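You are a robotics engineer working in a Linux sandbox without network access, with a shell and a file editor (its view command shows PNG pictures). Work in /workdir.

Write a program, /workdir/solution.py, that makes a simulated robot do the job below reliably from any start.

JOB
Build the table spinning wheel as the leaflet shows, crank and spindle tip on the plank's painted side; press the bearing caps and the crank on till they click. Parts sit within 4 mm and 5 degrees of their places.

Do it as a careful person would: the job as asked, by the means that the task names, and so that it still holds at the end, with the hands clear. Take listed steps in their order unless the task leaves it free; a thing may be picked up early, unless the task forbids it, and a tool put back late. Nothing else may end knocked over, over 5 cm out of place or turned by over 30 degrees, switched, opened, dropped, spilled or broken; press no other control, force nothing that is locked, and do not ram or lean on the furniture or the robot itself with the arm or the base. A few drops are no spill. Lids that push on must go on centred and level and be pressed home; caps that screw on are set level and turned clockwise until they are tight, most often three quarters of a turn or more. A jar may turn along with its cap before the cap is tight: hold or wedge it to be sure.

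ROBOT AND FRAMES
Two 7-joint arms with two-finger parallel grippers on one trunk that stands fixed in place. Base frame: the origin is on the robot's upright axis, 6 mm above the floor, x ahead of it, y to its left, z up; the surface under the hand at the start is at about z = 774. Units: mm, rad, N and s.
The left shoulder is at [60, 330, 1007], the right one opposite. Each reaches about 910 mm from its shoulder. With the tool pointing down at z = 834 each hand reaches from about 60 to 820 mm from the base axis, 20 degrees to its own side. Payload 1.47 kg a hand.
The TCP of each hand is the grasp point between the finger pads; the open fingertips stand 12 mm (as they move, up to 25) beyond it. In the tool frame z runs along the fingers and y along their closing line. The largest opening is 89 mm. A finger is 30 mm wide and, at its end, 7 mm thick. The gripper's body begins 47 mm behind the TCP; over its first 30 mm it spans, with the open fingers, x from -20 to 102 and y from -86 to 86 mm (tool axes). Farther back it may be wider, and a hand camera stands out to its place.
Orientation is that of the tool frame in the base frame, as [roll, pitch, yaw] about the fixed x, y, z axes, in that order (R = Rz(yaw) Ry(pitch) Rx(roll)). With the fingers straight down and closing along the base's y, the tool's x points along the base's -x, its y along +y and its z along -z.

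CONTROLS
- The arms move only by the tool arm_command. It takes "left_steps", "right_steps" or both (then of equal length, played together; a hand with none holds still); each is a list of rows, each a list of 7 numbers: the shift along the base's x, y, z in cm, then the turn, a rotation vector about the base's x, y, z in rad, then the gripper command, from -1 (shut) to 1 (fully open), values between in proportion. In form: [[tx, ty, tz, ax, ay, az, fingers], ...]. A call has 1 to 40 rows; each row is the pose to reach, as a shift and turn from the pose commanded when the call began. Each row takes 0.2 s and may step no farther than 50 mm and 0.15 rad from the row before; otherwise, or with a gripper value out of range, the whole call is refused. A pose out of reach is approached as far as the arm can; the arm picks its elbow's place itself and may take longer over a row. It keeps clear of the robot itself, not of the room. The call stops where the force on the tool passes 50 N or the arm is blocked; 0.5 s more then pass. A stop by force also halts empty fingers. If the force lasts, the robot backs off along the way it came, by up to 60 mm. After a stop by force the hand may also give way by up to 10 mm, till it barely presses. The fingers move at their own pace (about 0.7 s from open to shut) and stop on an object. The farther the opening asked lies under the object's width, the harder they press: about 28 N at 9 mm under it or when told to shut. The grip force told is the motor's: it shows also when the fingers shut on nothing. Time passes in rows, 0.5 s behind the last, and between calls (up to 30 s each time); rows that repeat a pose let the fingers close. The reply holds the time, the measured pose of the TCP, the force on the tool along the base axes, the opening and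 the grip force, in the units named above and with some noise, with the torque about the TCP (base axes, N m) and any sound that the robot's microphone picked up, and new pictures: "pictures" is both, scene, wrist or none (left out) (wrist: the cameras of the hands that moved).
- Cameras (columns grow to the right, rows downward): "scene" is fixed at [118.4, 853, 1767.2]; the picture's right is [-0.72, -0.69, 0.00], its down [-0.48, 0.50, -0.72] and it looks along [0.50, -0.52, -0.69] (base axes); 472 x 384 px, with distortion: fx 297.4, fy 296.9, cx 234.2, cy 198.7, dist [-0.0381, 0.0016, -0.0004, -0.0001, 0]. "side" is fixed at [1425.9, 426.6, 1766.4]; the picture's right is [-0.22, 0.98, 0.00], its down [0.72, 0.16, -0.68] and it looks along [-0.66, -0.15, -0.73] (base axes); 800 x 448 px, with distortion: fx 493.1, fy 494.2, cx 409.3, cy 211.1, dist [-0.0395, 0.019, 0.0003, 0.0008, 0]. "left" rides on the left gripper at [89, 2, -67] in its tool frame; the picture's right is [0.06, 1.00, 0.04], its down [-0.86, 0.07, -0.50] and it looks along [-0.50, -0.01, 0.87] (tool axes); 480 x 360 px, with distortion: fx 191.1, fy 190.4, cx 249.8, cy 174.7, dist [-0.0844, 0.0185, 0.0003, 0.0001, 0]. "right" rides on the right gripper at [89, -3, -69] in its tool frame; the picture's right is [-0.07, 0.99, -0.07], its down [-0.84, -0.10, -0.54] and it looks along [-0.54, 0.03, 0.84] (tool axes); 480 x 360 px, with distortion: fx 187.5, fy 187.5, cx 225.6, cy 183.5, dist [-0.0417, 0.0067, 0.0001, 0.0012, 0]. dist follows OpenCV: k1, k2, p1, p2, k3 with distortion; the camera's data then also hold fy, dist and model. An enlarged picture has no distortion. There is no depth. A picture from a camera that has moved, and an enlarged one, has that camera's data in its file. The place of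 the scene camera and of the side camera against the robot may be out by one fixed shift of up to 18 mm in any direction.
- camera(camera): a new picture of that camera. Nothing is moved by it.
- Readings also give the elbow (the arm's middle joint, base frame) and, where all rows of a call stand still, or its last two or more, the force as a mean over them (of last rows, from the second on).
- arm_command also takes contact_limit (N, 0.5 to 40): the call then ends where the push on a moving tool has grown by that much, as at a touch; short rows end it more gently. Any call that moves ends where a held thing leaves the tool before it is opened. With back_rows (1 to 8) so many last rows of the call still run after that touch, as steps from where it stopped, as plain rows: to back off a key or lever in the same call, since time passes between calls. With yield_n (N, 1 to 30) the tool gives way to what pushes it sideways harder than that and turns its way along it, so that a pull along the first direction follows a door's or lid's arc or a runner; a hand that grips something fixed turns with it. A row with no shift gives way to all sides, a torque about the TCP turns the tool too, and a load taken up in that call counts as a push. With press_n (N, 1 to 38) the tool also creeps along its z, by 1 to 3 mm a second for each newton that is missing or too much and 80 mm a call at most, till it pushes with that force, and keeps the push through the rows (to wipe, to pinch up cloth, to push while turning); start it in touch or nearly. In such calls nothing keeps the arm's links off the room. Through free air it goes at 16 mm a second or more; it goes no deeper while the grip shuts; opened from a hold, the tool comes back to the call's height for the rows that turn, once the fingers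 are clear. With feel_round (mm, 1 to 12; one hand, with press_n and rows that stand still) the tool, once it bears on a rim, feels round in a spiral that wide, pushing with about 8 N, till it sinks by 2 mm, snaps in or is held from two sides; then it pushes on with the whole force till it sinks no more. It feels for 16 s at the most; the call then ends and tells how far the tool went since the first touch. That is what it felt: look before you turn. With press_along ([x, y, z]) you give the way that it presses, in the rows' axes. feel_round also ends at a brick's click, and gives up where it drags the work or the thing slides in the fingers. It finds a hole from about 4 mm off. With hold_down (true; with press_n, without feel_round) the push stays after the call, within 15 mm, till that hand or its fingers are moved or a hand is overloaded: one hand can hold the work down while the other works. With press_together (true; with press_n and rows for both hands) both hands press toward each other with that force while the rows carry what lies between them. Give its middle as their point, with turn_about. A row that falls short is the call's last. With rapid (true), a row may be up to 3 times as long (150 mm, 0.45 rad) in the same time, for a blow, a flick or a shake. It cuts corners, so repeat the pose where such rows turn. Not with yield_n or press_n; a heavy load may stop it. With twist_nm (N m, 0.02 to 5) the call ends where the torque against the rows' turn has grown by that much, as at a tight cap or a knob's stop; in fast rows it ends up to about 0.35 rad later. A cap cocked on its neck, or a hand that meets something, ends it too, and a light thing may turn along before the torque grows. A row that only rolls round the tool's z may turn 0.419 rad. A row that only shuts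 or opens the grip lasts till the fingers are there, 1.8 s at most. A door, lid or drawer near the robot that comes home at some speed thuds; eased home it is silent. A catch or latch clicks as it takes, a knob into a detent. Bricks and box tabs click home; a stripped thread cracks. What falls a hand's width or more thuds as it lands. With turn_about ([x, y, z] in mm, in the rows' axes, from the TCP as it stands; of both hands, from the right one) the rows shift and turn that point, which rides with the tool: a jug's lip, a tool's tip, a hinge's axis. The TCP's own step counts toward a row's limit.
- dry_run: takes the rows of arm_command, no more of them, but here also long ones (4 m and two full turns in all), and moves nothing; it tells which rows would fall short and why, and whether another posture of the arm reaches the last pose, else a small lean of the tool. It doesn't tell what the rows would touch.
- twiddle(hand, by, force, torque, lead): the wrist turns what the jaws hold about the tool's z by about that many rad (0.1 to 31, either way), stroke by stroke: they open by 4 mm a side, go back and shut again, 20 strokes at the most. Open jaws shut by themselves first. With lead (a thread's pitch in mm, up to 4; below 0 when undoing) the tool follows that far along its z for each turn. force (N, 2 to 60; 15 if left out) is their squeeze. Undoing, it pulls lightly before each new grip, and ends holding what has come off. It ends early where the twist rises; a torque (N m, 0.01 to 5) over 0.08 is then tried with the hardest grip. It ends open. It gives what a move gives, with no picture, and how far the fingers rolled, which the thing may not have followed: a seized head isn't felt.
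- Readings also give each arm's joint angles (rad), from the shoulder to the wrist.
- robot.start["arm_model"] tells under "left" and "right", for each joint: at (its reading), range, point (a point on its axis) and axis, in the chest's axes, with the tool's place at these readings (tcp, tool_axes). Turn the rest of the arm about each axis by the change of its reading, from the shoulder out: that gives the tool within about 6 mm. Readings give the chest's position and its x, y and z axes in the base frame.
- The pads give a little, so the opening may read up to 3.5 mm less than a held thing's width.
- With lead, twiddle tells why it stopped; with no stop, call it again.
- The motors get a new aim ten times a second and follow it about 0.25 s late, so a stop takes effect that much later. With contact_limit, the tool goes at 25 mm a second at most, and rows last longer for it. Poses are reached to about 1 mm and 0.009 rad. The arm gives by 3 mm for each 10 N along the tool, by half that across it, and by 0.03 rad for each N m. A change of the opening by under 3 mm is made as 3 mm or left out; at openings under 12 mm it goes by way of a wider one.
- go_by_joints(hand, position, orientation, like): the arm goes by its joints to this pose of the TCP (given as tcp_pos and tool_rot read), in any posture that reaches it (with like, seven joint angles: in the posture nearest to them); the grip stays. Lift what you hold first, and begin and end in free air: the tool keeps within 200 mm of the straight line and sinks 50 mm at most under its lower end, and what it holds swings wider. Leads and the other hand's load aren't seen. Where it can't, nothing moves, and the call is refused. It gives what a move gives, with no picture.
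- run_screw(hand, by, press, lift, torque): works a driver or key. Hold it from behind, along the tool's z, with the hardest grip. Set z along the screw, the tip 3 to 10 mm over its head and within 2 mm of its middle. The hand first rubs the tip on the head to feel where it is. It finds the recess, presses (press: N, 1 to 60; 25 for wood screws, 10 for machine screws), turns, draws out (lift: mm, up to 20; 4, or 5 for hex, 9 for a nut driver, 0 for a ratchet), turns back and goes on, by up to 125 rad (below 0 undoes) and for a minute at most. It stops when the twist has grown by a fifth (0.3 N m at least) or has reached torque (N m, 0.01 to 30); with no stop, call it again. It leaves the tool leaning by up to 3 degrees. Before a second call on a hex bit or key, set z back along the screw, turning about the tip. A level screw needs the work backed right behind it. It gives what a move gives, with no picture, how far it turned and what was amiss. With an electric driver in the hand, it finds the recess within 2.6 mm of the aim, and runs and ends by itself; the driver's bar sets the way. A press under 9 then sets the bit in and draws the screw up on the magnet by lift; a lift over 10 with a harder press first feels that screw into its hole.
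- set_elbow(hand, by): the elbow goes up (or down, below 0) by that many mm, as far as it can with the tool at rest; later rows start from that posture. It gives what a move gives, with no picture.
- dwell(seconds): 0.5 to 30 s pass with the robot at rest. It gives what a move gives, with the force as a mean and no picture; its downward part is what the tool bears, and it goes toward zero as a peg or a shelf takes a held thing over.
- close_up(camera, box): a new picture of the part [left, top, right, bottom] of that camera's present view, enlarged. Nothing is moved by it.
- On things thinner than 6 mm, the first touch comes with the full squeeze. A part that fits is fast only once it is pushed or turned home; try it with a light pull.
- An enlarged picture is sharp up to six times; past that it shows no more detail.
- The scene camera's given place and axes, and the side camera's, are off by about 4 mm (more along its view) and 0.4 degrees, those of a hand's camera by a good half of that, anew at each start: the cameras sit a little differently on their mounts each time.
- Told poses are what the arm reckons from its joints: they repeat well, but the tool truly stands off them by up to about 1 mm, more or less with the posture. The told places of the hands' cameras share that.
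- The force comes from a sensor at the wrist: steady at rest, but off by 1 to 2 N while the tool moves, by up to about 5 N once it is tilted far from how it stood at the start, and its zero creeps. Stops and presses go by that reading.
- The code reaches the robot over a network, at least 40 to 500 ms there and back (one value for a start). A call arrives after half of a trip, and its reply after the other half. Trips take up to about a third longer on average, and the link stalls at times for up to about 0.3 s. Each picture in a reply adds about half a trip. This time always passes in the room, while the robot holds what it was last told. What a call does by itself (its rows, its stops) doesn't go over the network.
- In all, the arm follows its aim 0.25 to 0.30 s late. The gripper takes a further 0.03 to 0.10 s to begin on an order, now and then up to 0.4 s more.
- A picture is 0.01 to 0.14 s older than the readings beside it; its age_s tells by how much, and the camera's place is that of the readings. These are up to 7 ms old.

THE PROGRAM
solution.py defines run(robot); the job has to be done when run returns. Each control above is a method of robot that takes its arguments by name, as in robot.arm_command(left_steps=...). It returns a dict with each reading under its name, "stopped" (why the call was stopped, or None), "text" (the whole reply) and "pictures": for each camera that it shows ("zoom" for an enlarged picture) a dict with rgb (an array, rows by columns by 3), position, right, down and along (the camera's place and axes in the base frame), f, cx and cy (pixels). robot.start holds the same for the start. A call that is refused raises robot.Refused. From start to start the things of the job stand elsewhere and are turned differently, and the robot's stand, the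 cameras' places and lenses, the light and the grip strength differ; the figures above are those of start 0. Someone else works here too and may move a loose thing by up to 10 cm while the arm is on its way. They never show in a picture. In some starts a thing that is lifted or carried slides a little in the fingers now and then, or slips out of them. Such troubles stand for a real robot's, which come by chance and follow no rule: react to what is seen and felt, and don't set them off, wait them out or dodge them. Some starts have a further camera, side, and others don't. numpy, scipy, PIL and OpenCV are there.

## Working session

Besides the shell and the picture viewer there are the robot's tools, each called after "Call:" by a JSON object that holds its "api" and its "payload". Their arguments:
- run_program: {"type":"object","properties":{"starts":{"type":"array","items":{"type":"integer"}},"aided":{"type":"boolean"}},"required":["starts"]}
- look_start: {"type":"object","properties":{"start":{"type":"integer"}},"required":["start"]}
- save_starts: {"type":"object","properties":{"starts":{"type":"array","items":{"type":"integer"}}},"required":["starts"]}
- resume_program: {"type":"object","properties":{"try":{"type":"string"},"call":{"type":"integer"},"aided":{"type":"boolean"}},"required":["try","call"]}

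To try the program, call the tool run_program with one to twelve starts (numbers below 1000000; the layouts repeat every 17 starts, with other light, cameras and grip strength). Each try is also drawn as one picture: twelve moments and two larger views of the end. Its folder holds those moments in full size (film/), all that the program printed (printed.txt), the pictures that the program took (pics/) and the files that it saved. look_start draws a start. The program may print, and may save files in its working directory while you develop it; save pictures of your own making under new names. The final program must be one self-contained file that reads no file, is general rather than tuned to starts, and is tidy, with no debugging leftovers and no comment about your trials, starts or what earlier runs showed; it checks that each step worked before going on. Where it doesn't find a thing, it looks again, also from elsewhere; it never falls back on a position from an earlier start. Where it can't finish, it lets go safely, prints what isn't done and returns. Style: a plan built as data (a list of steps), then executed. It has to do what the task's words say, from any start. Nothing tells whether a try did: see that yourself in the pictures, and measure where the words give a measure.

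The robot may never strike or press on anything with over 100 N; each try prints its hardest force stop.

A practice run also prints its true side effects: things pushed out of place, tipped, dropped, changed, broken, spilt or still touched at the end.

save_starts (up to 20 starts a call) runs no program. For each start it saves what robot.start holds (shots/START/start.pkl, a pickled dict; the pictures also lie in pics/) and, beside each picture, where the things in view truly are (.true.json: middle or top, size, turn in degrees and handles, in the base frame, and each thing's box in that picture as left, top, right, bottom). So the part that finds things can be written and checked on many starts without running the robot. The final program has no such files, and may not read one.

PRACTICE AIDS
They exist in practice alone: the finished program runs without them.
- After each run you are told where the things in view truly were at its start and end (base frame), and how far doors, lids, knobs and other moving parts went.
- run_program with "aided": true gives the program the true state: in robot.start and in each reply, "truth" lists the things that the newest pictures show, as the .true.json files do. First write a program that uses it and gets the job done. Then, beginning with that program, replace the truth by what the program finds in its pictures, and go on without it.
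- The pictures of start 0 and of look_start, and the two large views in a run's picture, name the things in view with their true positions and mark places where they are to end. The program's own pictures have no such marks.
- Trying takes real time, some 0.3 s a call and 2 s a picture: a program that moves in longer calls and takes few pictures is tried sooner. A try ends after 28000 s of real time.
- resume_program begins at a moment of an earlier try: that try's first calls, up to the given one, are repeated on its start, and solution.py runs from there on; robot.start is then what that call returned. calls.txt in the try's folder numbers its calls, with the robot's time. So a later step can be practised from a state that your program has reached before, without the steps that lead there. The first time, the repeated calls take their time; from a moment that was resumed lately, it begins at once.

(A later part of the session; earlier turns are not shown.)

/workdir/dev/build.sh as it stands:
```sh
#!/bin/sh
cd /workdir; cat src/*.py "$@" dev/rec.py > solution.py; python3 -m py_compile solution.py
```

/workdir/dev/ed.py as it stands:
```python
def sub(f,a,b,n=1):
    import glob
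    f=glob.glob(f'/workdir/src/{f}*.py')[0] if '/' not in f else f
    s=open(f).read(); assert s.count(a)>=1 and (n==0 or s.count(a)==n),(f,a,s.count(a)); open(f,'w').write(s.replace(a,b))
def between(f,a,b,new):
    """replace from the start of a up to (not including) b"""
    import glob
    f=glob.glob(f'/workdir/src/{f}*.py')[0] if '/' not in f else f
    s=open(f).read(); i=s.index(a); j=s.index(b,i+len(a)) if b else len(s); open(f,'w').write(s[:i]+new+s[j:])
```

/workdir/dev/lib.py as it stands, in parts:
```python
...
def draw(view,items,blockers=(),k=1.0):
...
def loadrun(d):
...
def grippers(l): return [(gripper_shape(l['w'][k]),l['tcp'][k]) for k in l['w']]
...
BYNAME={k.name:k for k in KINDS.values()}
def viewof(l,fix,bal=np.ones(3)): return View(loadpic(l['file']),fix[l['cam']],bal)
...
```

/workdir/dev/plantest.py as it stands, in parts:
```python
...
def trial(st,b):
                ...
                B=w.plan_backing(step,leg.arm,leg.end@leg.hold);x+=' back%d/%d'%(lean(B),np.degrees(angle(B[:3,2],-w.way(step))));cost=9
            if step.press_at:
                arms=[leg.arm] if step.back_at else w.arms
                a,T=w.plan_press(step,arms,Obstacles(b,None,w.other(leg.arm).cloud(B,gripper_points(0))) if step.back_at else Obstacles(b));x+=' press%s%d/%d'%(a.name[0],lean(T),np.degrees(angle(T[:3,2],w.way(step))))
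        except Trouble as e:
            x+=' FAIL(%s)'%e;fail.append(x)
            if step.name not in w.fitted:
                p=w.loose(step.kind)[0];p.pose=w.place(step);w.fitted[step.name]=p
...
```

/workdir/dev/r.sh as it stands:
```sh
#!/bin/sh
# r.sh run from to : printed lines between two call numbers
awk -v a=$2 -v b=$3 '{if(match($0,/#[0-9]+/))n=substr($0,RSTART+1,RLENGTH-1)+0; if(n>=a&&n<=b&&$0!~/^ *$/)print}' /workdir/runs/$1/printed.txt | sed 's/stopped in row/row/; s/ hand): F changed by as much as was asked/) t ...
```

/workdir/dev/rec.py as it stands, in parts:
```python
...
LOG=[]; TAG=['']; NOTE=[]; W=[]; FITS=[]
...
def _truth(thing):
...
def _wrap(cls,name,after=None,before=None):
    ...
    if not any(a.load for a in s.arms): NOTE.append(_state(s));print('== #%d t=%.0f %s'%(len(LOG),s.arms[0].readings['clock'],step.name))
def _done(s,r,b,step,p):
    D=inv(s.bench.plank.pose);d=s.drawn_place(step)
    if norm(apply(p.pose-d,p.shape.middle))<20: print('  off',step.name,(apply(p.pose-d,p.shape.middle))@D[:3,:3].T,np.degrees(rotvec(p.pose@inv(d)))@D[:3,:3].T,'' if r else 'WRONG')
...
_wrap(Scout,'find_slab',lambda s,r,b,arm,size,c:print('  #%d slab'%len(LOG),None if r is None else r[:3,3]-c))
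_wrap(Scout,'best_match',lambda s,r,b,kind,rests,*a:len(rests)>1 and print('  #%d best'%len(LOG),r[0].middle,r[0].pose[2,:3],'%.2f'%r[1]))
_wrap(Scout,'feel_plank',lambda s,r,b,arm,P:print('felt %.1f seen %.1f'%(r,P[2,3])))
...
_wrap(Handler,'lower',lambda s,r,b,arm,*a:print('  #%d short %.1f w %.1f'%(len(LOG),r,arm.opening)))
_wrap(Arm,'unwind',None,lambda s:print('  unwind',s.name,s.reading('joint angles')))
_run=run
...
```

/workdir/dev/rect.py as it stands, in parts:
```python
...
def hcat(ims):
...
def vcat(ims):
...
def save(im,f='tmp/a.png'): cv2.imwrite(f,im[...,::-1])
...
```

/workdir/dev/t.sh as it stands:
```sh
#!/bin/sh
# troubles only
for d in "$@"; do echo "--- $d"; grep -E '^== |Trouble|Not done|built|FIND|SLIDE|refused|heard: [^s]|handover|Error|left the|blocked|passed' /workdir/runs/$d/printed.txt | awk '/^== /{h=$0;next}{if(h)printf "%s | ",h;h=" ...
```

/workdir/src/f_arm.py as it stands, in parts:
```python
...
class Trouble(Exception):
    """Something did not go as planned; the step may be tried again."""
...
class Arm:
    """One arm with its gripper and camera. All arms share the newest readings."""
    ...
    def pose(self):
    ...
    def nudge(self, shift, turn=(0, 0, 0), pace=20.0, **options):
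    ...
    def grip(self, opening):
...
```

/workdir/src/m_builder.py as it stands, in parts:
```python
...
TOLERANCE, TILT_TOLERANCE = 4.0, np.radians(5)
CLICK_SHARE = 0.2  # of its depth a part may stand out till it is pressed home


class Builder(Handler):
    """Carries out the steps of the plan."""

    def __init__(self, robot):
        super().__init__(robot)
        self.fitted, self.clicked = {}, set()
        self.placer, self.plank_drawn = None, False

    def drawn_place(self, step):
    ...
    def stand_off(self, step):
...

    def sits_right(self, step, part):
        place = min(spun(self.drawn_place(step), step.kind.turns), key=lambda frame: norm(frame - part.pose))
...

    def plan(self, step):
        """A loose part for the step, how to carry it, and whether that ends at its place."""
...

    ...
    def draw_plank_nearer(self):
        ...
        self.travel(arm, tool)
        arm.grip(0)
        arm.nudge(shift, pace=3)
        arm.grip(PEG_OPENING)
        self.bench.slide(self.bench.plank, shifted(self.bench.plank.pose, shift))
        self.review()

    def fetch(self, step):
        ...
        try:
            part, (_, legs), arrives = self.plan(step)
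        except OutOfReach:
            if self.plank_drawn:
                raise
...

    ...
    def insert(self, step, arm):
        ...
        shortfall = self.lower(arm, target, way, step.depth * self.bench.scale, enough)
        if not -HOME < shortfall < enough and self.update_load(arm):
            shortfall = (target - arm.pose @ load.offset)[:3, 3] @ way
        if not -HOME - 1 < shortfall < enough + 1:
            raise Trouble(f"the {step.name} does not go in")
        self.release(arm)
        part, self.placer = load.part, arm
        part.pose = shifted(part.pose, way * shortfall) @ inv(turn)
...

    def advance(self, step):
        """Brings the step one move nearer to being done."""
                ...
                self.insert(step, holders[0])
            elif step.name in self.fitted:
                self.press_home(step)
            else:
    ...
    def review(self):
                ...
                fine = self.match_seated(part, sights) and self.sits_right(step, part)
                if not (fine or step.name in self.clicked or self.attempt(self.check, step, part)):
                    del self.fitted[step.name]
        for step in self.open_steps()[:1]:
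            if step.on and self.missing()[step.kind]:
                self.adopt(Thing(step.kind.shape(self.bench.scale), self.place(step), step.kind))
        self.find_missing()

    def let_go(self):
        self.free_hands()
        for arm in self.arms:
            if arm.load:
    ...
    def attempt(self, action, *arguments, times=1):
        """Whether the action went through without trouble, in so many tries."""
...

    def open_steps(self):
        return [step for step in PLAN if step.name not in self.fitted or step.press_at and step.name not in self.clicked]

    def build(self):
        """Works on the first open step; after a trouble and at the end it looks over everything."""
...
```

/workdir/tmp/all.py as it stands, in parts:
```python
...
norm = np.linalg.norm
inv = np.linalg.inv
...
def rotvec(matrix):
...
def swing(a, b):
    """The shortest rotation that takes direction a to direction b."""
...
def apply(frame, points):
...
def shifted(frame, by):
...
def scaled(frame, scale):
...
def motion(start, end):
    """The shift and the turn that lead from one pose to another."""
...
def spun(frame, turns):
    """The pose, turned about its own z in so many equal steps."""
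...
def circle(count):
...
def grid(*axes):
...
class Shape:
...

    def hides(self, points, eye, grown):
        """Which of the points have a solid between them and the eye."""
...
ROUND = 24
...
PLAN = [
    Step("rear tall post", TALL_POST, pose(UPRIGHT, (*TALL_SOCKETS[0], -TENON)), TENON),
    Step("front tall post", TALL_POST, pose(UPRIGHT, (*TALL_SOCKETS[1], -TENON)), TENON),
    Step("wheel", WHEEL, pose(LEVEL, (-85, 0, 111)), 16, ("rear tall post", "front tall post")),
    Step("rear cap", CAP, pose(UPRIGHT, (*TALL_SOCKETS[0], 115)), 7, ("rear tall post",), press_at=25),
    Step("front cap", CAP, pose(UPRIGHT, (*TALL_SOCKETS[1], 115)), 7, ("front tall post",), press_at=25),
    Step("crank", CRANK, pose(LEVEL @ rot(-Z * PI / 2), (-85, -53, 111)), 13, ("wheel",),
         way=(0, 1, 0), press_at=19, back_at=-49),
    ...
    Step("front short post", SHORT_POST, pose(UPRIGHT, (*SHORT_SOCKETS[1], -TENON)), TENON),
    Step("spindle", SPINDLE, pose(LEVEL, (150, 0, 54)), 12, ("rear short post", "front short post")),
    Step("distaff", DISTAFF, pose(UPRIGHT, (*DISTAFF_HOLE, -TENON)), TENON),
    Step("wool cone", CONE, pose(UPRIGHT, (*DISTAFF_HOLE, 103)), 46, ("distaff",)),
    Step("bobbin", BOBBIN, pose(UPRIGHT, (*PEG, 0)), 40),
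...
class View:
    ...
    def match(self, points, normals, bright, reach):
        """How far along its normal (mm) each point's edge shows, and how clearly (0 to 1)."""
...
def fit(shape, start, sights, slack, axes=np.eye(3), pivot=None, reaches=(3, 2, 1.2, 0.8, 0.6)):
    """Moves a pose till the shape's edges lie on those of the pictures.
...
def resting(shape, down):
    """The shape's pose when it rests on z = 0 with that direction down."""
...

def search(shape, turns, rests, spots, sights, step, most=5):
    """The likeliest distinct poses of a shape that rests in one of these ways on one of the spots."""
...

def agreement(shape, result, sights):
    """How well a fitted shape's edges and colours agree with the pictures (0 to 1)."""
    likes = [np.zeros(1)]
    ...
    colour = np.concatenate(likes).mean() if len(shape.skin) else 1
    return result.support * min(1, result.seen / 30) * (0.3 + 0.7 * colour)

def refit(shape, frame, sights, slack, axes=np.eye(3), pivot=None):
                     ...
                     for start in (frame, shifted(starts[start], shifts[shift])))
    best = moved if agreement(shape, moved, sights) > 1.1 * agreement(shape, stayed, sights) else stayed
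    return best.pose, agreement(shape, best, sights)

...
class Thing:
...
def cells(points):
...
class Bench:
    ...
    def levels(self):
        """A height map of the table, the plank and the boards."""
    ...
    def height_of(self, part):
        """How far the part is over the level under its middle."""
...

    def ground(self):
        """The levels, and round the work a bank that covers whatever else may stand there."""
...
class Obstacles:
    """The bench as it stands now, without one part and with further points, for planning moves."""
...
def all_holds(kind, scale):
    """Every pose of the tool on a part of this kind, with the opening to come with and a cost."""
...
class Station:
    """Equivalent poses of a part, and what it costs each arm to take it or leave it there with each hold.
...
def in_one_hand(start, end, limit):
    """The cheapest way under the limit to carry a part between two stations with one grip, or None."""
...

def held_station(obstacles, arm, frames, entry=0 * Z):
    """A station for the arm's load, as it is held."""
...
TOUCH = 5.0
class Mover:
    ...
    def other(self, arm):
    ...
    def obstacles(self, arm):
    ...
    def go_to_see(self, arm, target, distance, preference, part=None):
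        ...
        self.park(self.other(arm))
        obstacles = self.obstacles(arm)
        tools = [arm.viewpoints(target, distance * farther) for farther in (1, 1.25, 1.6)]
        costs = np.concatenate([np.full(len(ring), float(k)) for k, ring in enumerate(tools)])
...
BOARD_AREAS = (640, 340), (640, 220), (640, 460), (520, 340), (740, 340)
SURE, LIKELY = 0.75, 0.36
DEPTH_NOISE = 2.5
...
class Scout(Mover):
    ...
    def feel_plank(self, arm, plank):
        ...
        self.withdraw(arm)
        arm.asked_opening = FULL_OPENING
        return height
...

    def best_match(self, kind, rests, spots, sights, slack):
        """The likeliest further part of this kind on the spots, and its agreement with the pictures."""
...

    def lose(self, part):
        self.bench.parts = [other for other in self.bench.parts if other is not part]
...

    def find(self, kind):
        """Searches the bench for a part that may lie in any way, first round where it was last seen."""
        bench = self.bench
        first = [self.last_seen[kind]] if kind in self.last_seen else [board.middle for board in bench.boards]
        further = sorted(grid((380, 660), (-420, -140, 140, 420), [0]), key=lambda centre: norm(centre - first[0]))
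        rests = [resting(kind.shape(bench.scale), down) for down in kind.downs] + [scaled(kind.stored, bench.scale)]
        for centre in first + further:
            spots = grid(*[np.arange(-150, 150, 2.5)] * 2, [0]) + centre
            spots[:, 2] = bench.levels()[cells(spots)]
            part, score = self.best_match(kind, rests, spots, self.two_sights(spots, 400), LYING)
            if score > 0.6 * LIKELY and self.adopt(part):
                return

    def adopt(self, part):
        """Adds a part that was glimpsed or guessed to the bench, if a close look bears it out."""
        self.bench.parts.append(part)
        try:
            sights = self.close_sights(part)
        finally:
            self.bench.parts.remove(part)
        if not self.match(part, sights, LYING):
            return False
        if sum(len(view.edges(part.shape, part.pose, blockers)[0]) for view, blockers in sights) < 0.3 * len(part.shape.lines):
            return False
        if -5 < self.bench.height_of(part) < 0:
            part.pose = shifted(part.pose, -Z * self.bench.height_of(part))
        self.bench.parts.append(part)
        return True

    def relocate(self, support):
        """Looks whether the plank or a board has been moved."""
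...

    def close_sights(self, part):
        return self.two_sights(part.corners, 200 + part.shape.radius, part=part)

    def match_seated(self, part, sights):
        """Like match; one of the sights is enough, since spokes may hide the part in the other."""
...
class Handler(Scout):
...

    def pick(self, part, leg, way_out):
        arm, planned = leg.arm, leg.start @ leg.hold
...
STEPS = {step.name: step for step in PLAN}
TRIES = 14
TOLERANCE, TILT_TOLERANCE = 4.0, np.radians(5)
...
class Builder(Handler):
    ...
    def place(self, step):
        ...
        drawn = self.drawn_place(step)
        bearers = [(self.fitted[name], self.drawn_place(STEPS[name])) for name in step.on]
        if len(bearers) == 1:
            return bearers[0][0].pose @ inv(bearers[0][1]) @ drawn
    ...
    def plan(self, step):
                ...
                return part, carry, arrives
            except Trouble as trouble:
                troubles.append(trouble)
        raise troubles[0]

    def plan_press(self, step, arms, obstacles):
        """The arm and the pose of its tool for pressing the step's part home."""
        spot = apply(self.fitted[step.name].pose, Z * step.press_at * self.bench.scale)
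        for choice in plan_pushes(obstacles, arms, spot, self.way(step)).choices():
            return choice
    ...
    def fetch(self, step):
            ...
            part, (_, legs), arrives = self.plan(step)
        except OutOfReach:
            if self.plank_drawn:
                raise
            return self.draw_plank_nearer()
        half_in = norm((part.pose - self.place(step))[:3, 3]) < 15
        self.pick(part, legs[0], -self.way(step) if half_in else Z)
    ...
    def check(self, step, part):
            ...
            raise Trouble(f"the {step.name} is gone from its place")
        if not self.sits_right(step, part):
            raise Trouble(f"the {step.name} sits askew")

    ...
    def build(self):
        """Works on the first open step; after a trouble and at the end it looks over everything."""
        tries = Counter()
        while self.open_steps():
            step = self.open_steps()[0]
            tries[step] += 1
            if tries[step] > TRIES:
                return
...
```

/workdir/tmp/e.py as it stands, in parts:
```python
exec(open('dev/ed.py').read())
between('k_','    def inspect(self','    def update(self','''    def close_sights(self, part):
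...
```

```bash
cd /workdir && ls runs/021_start19 runs/021_start19/film | tr '\n' ' '; cat > dev/final.sh <<'E'
#!/bin/sh
# offsets seen in the last review (only those over 2 mm or 2.5 deg)
for d in "$@"; do python3 - $d <<'P'
import sys,re,numpy as np
t=open(f'/workdir/runs/{sys.argv[1]}/printed.txt').read();o=[]
for m in re.finditer(r'off ([a-z ]+) \[(.*?)\] \[(.*?)\]',t[t.rfind('review'):]):
    d,r=(np.array(m[k].split(),float) for k in(2,3));r[abs(r)>8]=0
    if np.linalg.norm(d)>2 or np.linalg.norm(r)>2.5: o.append('%s %s %s'%(m[1],' '.join(m[2].split()),'r '+' '.join(m[3].split()) if np.linalg.norm(r)>2.5 else ''))
print(sys.argv[1],t.strip().split('\n')[-1][:40],'|',' | '.join(o))
P
done
E
sh dev/final.sh 020_start3 020_start4 021_start19 021_start31 021_start32; sh dev/r.sh 021_start29 215 226; sh dev/r.sh 021_start29 350 376
```

```text
runs/021_start19: calls.txt film film.png log.pkl pics printed.txt solution.py  runs/021_start19/film: 00_0s.png 01_26s.png 02_70s.png 03_94s.png 04_154s.png 05_219s.png 06_294s.png 07_424s.png 08_537s.png 09_670s.png 10_922s.png 11_991s.png 020_start3 The spinning wheel is built. | front tall post 1.7 1. -0.6  | front short post -0.2 -0.3 -0.8 r -0.2 0.1 -2.5 | distaff -0.9 -0.1 -0.4 r -0.2 -0.4 -4.1 | wool cone 0.2 -1.2 -1.2 r 0.4 -0.2 -4.3
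020_start4 The spinning wheel is built. | crank -1.1 -0.1 -2.3  | wool cone 0.8 -1.3 -1.3 
021_start19 The spinning wheel is built. | 
021_start31 The spinning wheel is built. | crank -0.1 -1.9 -1.4 
021_start32 The spinning wheel is built. | wheel -0.4 0.2 -2.2  | crank 0. -0.8 -2.5  | wool cone -0.3 -0.6 -1.8 r -0.1 -0.6 -4.4
 #215 see bearing cap 0.18 d[ 0.6 -0.8 -5. ] r[ 5.7 -0.4 0.4] err [ -8.1 -18.6 115.9]
 #215 FIND bearing cap [531.8 142.9 942.2]
 #219 best [534.6 159.6 830.9] [ 0. -0. -1.] 0.38
 #223 see bearing cap 0.38 d[ 1. -1.5 -0.7] r[-3.7 -5.3 2.5] err [-3.3 -3.9 4.3]
== #223 t=457 rear cap
 pick left lean [31, 67] open 48
 #225 see bearing cap 0.35 d[ 3.4 9.9 -0. ] r[ 0. -0. -4.8] err [-3.3 -3.9 4.3]
Trouble: the bearing cap is not where it was
== #225 review
 #350 see bearing cap 0.60 d[0.4 0.3 0.3] r[ 2.5 5.9 -2.5] err [-1.5 0.2 0.3]
 off rear cap [ 2.8 -7.5 -0.3] [ 1.1 7.3 -1.1] WRONG
Trouble: the rear cap sits askew
== #350 t=757 rear cap
 off rear cap [ 2.8 -7.5 -0.3] [ 1.1 7.3 -1.1] WRONG
 pick left lean [16, 16] open 48
 #352 see bearing cap 0.80 d[ 0.1 -0.9 0. ] r[0. 0. 1.5] err [-1.4 -0.7 0.3]
 #359 see HELD bearing cap 0.71 d[-1. -0.4 -0.5] r[ 1.2 1.8 -0.7] err [-1.7 -1.7 0.9]
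 #363 see HELD bearing cap 0.73 d[ 0.3 -0.3 0.2] r[ 0.9 1.2 -0.5] err [-1.6 -1.8 0.8]
 #364 see tall post 0.67 d[ 0.3 1.7 -0. ] r[ 0. 0. -0.8] err [-1.3 -0.2 0.8]
 #368 row 7 (left) touch [0.8, 0.0, 1.6]
 #368 short 0.4 w 38.0
 #372 see bearing cap 0.85 d[0.9 1.2 0.4] r[-0.2 0. 0.5] err [-1.4 -0.2 1.1]
 off rear cap [ 1. 4.2 -0.6] [-1.2 -0.4 -0.1] WRONG
 #376 see bearing cap 0.76 d[ 0.3 -0. -0.9] r[ 0.2 0.7 -0.8] err [-1. -0.2 0.2]
 off rear cap [ 1.3 4.3 -1.5] [-1.2 0.3 -0.9] WRONG
Trouble: the rear cap sits askew
== #376 review
```

```bash
cd /workdir && export OMP_NUM_THREADS=1 OPENBLAS_NUM_THREADS=1; python3 - <<'E'
import re,numpy as np,glob
from collections import defaultdict
R=defaultdict(list)
for f in glob.glob('runs/02[01]_*/printed.txt')+glob.glob('runs/019*/printed.txt'):
    L={}
    for m in re.finditer(r'off ([a-z ]+) \[(.*?)\] \[(.*?)\] \n',open(f).read()): L[m[1]]=np.array(m[2].split(),float)
    for k in L: R[k].append(L[k])
for k,v in R.items(): print(k,len(v),np.median(v,0).round(1),end=' | ')
E
sh dev/r.sh 021_start29 238 250; rm -f tmp/a.png; python3 dev/see.py 021_start23 238 271 272 276; cp tmp/a.png tmp/b.png;  python3 - <<'E'
exec(open('dev/lib.py').read())
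for r,n in(('021_start23',276),('021_start29',223)):
    D=loadrun('runs/'+r);print([l['n'] for l in D['log'][n-10:n] if 'file' in l])
E
```

```text
rear tall post 13 [0.  0.2 0. ] | front tall post 13 [-0.1 -0.1 -0.5] | wheel 12 [ 0.   0.4 -1.7] | rear cap 10 [-0.   0.4 -0.7] | front cap 8 [ 0.2 -0.2 -0.6] | crank 6 [ 0.  -0.7 -1.8] | rear short post 6 [-0.2 -0.2 -0.8] | front short post 6 [-0.  -0.1 -0.9] | spindle 6 [-0.4 -0.4 -1.2] | distaff 6 [-0.2 -0.2 -0.2] | wool cone 6 [ 0.2 -1.  -1.2] | bobbin 6 [ 0.   0.  -0.3] |  #239 see plank 0.51 d[ 0.2 -0. -0. ] r[0. 0. 0.1] err [-1.6 -0.2 1.1]
 #239 see tall post 0.42 d[-0. 0.5 -0.1] r[0.2 0.1 0.8] err [-1.2 0. 0.9]
 off rear tall post [ 0.4 0. -0.9] [-0.5 -0.1 1.2] 
 #239 see tall post 0.43 d[-0.5 0.1 -0.1] r[ 0. -0.1 -0.3] err [-1. -0.1 1. ]
 off front tall post [ 0.8 0.5 -0.8] [ 0.2 -0.2 -0.5] 
 #239 see wheel 0.56 d[-0.2 0.1 -0.1] r[ 0.1 -0. -0.1] err [-1.1 0.3 0.4]
 off wheel [ 0.6 1.1 -1.9] [-0.2 -0.1 0.4] 
 #243 see bearing cap 0.17 d[ 0.7 -1.2 -4.9] r[2.6 2.3 0.2] err [ -8.1 -18.4 115.8]
 #243 FIND bearing cap [535.7 158.1 830.3]
 #247 best [525.8 163.7 828.8] [-0.7 -0.2 -0.7] 0.42
[268, 270, 272, 274, 276]
[215, 217, 219, 221, 223]Traceback (most recent call last):
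  File "/workdir/dev/see.py", line 6, in <module>
    v=viewof(l,N['fix']);items=[((BYNAME[f['name']].shape if f['name'] in BYNAME else plank_shape)(N['s']),f['end']) for f in F]
  File "<string>", line 45, in viewof
KeyError: 'file'
cp: cannot stat 'tmp/a.png': No such file or directory
```

```bash
cd /workdir && export OMP_NUM_THREADS=1 OPENBLAS_NUM_THREADS=1; cat > dev/see.py <<'E'
# see.py run n n run n ... : picture(s) of the fit ending at call n with its outline ('n-' = plain single picture)
exec(open('dev/lib.py').read())
ims=[];K=float(os.environ.get('K',.75))
for a in sys.argv[1:]:
    if '_' in a: D=loadrun('runs/'+a);continue
    n=int(a.rstrip('-'));F=[f for f in D['fits'] if f['n']==n and 'state' in f and a[-1]!='-'];N=F[0]['state'] if F else [x for x in D['note'] if x['n']<=n or x is D['note'][0]][-1]
    for l in [l for l in D['log'][:n] if 'file' in l][-max([f['views'] for f in F]+[1]):]:
        v=viewof(l,N['fix']);items=[((BYNAME[f['name']].shape if f['name'] in BYNAME else plank_shape)(N['s']),f['end']) for f in F]
        im=draw(v,items,grippers(l),K);cv2.putText(im,str(l['n']),(4,16),0,.6,(255,255,0),2);ims.append(im)
w=round(3/K);save(vcat([hcat(ims[i:i+w]) for i in range(0,len(ims),w)]))
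E
rm -f tmp/a.png; python3 dev/see.py 021_start23 238 272- 276 021_start29 217- 219- 223
```

```text
(no output)
```

View /workdir/tmp/a.png

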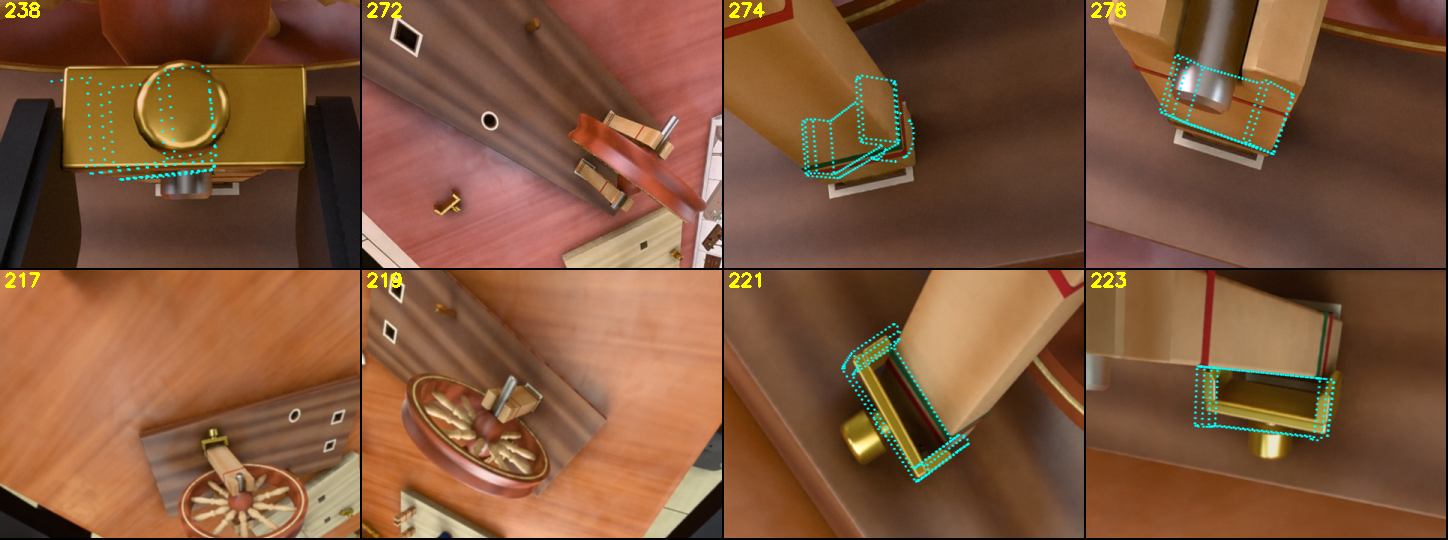

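```bash
cd /workdir && export OMP_NUM_THREADS=1 OPENBLAS_NUM_THREADS=1; python3 - <<'E'
exec(open('dev/ed.py').read())
sub('c_','(-85, 0, 111)','(-85, 0, 110)');sub('c_','(-85, -53, 111)','(-85, -53.5, 110)');sub('c_','(150, 0, 54)','(150, 0, 53.5)');sub('c_','DISTAFF_HOLE, 103','DISTAFF_HOLE, 102.5')
sub('b_','''    def hides(self''','''    def contains(self, points, depth):
        heights = points @ self.planes[:, :3].T + self.planes[:, 3]
        return np.maximum.reduceat(heights, self.first_plane, axis=1).min(1) < -depth

    def hides(self''')
sub('h_','''    def ground(self):''','''    def has_room_for(self, part):
        return not any(other.shape.contains(apply(inv(other.pose), part.cloud), 3).any() for other in self.parts)

    def ground(self):''')
sub('g_','''    best = moved if agreement(shape, moved, sights) > 1.1 * agreement(shape, stayed, sights) else stayed
''','''    best = moved if agreement(shape, moved, sights, 120) > 1.1 * agreement(shape, stayed, sights) + 0.05 else stayed
''')
sub('g_','''def agreement(shape, result, sights):
    """How well a fitted shape's edges and colours agree with the pictures (0 to 1)."""''','''def agreement(shape, result, sights, enough=30):
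    """How well a fitted shape's edges and colours agree with the pictures (0 to 1); less if not enough points show."""''')
sub('g_','min(1, result.seen / 30)','min(1, result.seen / enough)')
between('k_','    def best_match(','    def lose(','''    def best_match(self, kind, rests, spots, sights, slack, step=2.5):
        """The likeliest further part of this kind on the spots, and its agreement with the pictures."""
        shape = kind.shape(self.bench.scale)
        for part in self.bench.parts:
            spots = spots[norm((spots - part.middle)[:, :2], axis=1) > 15]
        fits = [fit(shape, start, sights, slack, reaches=(4, 3, 2, 1.2, 1))
                for start in search(shape, kind.turns, rests, spots, sights, step, 3 + 2 * len(rests))]
        matches = [(Thing(shape, result.pose, kind), agreement(shape, result, sights, 120)) for result in fits]
        return max((match for match in matches if self.bench.has_room_for(match[0])),
                   key=lambda match: match[1], default=(None, 0))

''')
sub('g_','sights, step, most=5)','sights, step, most=5)')
between('k_','    def find(self','    def relocate','''    def find(self, kind):
        """Searches the bench for a part that may lie in any way, first round where it was last seen."""
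        bench = self.bench
        first = [self.last_seen[kind]] if kind in self.last_seen else [board.middle for board in bench.boards]
        further = sorted(grid((400, 680), (-450, -150, 150, 450), [0]), key=lambda centre: norm(centre - first[0]))
        rests = [resting(kind.shape(bench.scale), down) for down in kind.downs] + [scaled(kind.stored, bench.scale)]
        best, best_score, tried = None, LIKELY, []
        for centre in first + further:
            spots = bench.spots(centre, 190, 2.5)
            sights = self.two_sights(spots, 420)
            for _ in range(2):
                for place in tried:
                    spots = spots[norm((spots - place)[:, :2], axis=1) > 20]
                part, score = self.best_match(kind, rests, spots, sights, LYING)
                if score < 0.7 * LIKELY:
                    break
                tried.append(part.middle)
                part, score = self.best_match(kind, rests, bench.spots(part.middle, 24, 1.5),
                                              self.close_sights(part, 35), LYING, 1.5)
                if score > best_score:
                    best, best_score = part, score
                if best_score > CLEAR:
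                    return bench.add(best)
        if best:
            bench.add(best)

''')
sub('k_','SURE, LIKELY = 0.75, 0.36','SURE, CLEAR, LIKELY = 0.75, 0.52, 0.36')
sub('h_','''    def has_room_for(''','''    def spots(self, centre, half, step):
        spots = grid(*[np.arange(-half, half, step)] * 2, [0]) + centre
        spots[:, 2] = self.levels()[cells(spots)]
        return spots

    def add(self, part):
        if -5 < self.height_of(part) < 0:
            part.pose = shifted(part.pose, -Z * self.height_of(part))
        self.parts.append(part)

    def has_room_for(''')
between('k_','    def close_sights(','    def match_seated','''    def close_sights(self, part, margin=0):
        points = np.vstack([part.corners + way * margin for way in circle(4)])
        return self.two_sights(points, 200 + part.shape.radius, part=part)

''')
sub('j_','''        obstacles = self.obstacles(arm)
        tools = [arm.viewpoints''','''        obstacles = Obstacles(self.bench, further=part.cloud) if part else Obstacles(self.bench)
        tools = [arm.viewpoints''')
# builder
between('m_','    def sits_right(','    def plan(self','''    def sits_right(self, step, part, place=None, share=1.0):
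        """Whether the part is at the place, on its bearers if none is given, within that share of the tolerance."""
        place = nearest(self.place(step) if place is None else place, part)
        off = apply(part.pose - place, part.shape.middle) @ self.bench.plank.pose[:3, :3]
        off += np.clip(-off @ step.way, 0, self.stand_off(step)) * np.array(step.way)
        return norm(off) < share * TOLERANCE and norm(rotvec(part.pose @ inv(place))) < share * TILT_TOLERANCE

''')
sub('m_','''class Builder(''','''def nearest(place, part):
    """Of the poses that look like the place, the one nearest to the part's."""
    if part.kind.turns == ROUND:
        return pose(swing(part.pose[:3, 2], place[:3, 2]) @ part.pose[:3, :3], place[:3, 3])
    return min(spun(place, part.kind.turns), key=lambda frame: norm(frame - part.pose))


class Builder(''')
sub('m_','''        self.fitted, self.clicked = {}, set()
''','''        self.fitted, self.clicked, self.leaning, self.straightened = {}, set(), set(), Counter()
''')
sub('m_','''                return
        try:
            part, (_, legs)''','''                return
        if step.press_at:
            bearer = self.fitted[step.on[0]]
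            self.match_seated(bearer, self.close_sights(bearer))
        try:
            part, (_, legs)''')
sub('m_','''    def advance(self''','''    def straighten(self, step):
        """Takes hold of a fitted part that leans or has shifted, and sets it right."""
        self.leaning.remove(step.name)
        self.straightened[step.name] += 1
        part = self.fitted[step.name]
        if not self.match_seated(part, self.close_sights(part)) or self.sits_right(step, part, self.drawn_place(step), TRUE):
            return
        leg = plan_hold(Obstacles(self.bench, part), self.arms, part)
        self.take_hold(part, leg)
        place = nearest(self.drawn_place(step), part)
        by = motion(leg.arm.pose, shifted(place, Z * (part.pose - place)[2, 3]) @ inv(leg.arm.load.offset))
        leg.arm.nudge(by[:3], by[3:], pace=1, contact_limit=3)
        self.release(leg.arm)

    def advance(self''')
sub('m_','''            elif step.name in self.fitted:
''','''            elif step.name in self.leaning:
                self.straighten(step)
            elif step.name in self.fitted:
''')
between('m_','''                if not (fine or''','''        self.find_missing()''','''                if not (fine or step.name in self.clicked or self.attempt(self.check, step, part)):
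                    del self.fitted[step.name]
        self.leaning = {step.name for step in PLAN if self.done(step) and self.straightened[step.name] < 2
                        and not self.sits_right(step, self.fitted[step.name], self.drawn_place(step), TRUE)}
        for step in PLAN:
            if step.name not in self.fitted and set(step.on) <= set(self.fitted) and step.on and self.missing()[step.kind]:
                part = Thing(step.kind.shape(self.bench.scale), self.place(step), step.kind)
                if self.match(part, self.close_sights(part), LYING):
                    self.bench.add(part)
''')
between('m_','    def open_steps(','    def build(','''    def done(self, step):
        return step.name in self.fitted and (not step.press_at or step.name in self.clicked)

    def open_steps(self):
        return [step for step in PLAN if step.name in self.leaning or not self.done(step)]

''')
sub('m_','CLICK_SHARE =','TRUE = 0.8  # of the tolerance a part may be off before it is set right\nCLICK_SHARE =')
sub('i_','''def held_station(''','''def plan_hold(obstacles, arms, part):
    """How to take hold of a part where it is."""
    station = Station(obstacles, arms, part.shape.cloud, spun(part.pose, part.kind.turns), all_holds(part.kind, part.shape.scale))
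    carry = in_one_hand(station, station, np.inf)
    if not carry:
        raise Trouble(f"no hand can take the {part.kind.name}")
    return carry.legs[0]


def held_station(''')
between('l_','    def pick(','''        arm.asked_opening = FULL''','''    def take_hold(self, part, leg):
        """Grips the part where it is; returns the upward force that was read with the hand empty."""
        arm, planned = leg.arm, leg.start @ leg.hold
        hold = inv(part.pose) @ planned
''')
sub('l_','''        self.update_load(arm)
        if self.bench.height_of(part) < -5:''','''        self.update_load(arm)
        return unloaded

    def pick(self, part, leg, way_out):
        arm, unloaded = leg.arm, self.take_hold(part, leg)
        if self.bench.height_of(part) < -5:''')
sub('l_','''        arm.grip(0)
        self.cross(arm, shifted(tool, -way * 8))''','''        arm.grip(0)
        if arm.opening > 4:
            raise Trouble(f"the {arm.name} fingers do not shut")
        self.cross(arm, shifted(tool, -way * 8))''')
sub('dev/rec.py',"def _done(s,r,b,step,p):\n","def _done(s,r,b,step,p,*a):\n    if a and r: return\n")
sub('dev/rec.py',"_wrap(Arm,'unwind'","_wrap(Builder,'straighten',None,lambda s,st:print('  STRAIGHTEN',st.name))\n_wrap(Arm,'unwind'")
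sub('dev/rec.py',"len(rests)>1 and print","len(rests)>1 and r[0] and print")
sub('dev/rec.py',"'%.2f'%r[1]))","'%.2f'%r[1],_truth(r[0])))")
sub('dev/t.sh','FIND|SLIDE','FIND|SLIDE|STRAIGHTEN|CHAOS')
E
sed -n '/def review/,/def let_go/p' src/m_builder.py; cat dev/resume.py
```

```text
    def review(self):
        """Looks over the whole bench; a step whose part is not in its place any more counts as open."""
        self.free_hands()
        loads = [arm.load for arm in self.arms if arm.load]
        if loads and loads[0].tries != 2:
            return
        for support in self.bench.supports[:1 if loads else None]:
            self.relocate(support)
        for end in (-1, 1):
            group = {step: self.fitted[step.name] for step in PLAN if step.name in self.fitted and step.seat[0, 3] * end > 0}
            if not group:
                continue
            sights = self.two_sights(np.vstack([part.corners for part in group.values()]), 320)
            self.match(self.bench.plank, sights, STANDING)
            for step, part in group.items():
                fine = self.match_seated(part, sights) and self.sits_right(step, part)
                if not (fine or step.name in self.clicked or self.attempt(self.check, step, part)):
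                    del self.fitted[step.name]
        self.leaning = {step.name for step in PLAN if self.done(step) and self.straightened[step.name] < 2
                        and not self.sits_right(step, self.fitted[step.name], self.drawn_place(step), TRUE)}
        for step in PLAN:
            if step.name not in self.fitted and set(step.on) <= set(self.fitted) and step.on and self.missing()[step.kind]:
                part = Thing(step.kind.shape(self.bench.scale), self.place(step), step.kind)
                if self.match(part, self.close_sights(part), LYING):
                    self.bench.add(part)
        self.find_missing()

    def let_go(self):
# resume.py run call -> tmp/resume.py (replaces survey by the recorded state)
import pickle,sys,base64
D=pickle.load(open(f'/workdir/runs/{sys.argv[1]}/log.pkl','rb'));N=[x for x in D['note'] if x['n']==int(sys.argv[2])][-1]
open('/workdir/tmp/resume.py','w').write('''
def _restore(w):
    import pickle,base64
    N=pickle.loads(base64.b64decode(%r));b=w.bench;s=b.scale=N['s'];b.table=N['table'];b.plank=Thing(plank_shape(s),N['P']);b.surveyed=True
    K={x.kind.name:x.kind for x in PLAN};b.boards=[Thing(slab_shape(s,*BOARD_SIZE),p) for p in N['boards']];b.parts=[Thing(K[n].shape(s),p,K[n]) for n,p in N['parts']]
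    b.holes=N['holes'];b.cradles=[Thing(cradle_shape(s,*(WHEEL if big else SPINDLE).cradle),p) for big,p in N['cradles']]
    for a in w.arms: a.correction=N['fix'][a.name];a.balance=N['bal'][a.name]
    w.placer=w.arms[N.get('placer') or 0];w.latest=max(w.arms,key=lambda a:(not a.parked,a is w.placer))
    w.clicked=N.get('clicked',set());w.fitted={k:b.parts[i] for k,i in N['fitted'].items()}
Scout.survey=_restore
'''%base64.b64encode(pickle.dumps(N)))
```

```bash
cd /workdir && export OMP_NUM_THREADS=1 OPENBLAS_NUM_THREADS=1; python3 - <<'E'
exec(open('dev/ed.py').read())
sub('m_','for name in step.on]\n        if len(bearers) == 1:','for name in step.on if name in self.fitted]\n        if len(bearers) == len(step.on) == 1:')
sub('m_','''                fine = self.match_seated(part, sights) and self.sits_right(step, part)
                if not (fine or step.name in self.clicked or self.attempt(self.check, step, part)):
''','''                fine = self.match_seated(part, sights) and self.sits_right(step, part)
                if not (fine or step.name in self.clicked or self.attempt(self.check, step, part)):
''')
sub('m_','''        if not self.sits_right(step, part):
            raise Trouble(f"the {step.name} sits askew")''','''        if not self.sits_right(step, part, share=MENDABLE if self.done(step) else 1):
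            raise Trouble(f"the {step.name} sits askew")''')
sub('m_','TRUE = 0.8  # of the tolerance a part may be off before it is set right','TRUE, MENDABLE = 0.8, 2.5  # between these shares of the tolerance a fitted part is set right where it is')
sub('m_','''        leg.arm.nudge(by[:3], by[3:], pace=1, contact_limit=3)
''','''        leg.arm.nudge(by[:3], by[3:], pace=1, contact_limit=TOUCH)
        leg.arm.nudge(Z * min((place - part.pose)[2, 3], -0.5), pace=1.5, contact_limit=TOUCH)
''')
sub('m_','''        except OutOfReach:
            if self.plank_drawn:
                raise
            return self.draw_plank_nearer()
''','''        except Trouble as trouble:
            if isinstance(trouble, OutOfReach) and not self.plank_drawn:
                return self.draw_plank_nearer()
            self.tries[step] += 3
            for part in self.loose(step.kind):
                self.lose(part)
            raise
''')
sub('m_','''        tries = Counter()
        while''','''        while''')
sub('m_','''            tries[step] += 1
            if tries[step] > TRIES:''','''            self.tries[step] += 1
            if self.tries[step] > TRIES:''')
sub('m_','''        self.fitted, self.clicked, self.leaning, self.straightened = {}, set(), set(), Counter()
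''','''        self.fitted, self.clicked, self.leaning = {}, set(), set()
        self.tries, self.straightened = Counter(), Counter()
''')
sub('m_','TRIES = 14','TRIES = 18')
E
cat > dev/chaos.py <<'E'
# ---- dev: drop parts on purpose in aided runs
DROPS=set();_rng=[None];_follow=Arm.follow
def _chaos(s,path,*a,**k):
    if s.load and TAG[0] in DROPS and len(path)>8:
        DROPS.remove(TAG[0]);_follow(s,path[:int(_rng[0].integers(2,len(path)))],*a,**k)
        print('  #%d CHAOS drop'%len(LOG),TAG[0],s.pose[:3,3]);s.grip(s.opening+30);s.grip(0)
    return _follow(s,path,*a,**k)
Arm.follow=_chaos
_build=Builder.build
def _chaos_build(s):
    if 'truth' not in s.robot.start: return _build(s)
    _rng[0]=np.random.default_rng(int(abs(s.arms[0].mount.sum())*1e5))
    DROPS.update(_rng[0].choice([x.name for x in PLAN],5,replace=False,p=np.array([1,1,.5,2,2,3,2,2,3,2,3,3])/24.5))
    while True:
        _build(s)
        if not s.open_steps(): return
        bad=s.open_steps()[0];print('CHAOS gave up',bad.name);gone={bad.name}
        if PLAN.index(bad)<3 or any(a.load for a in s.arms): return
        for x in list(PLAN):
            if x.name in gone or gone&set(x.on): gone.add(x.name);PLAN.remove(x)
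Builder.build=_chaos_build
E
sh dev/build.sh dev/chaos.py
```

```text
(no output)
```

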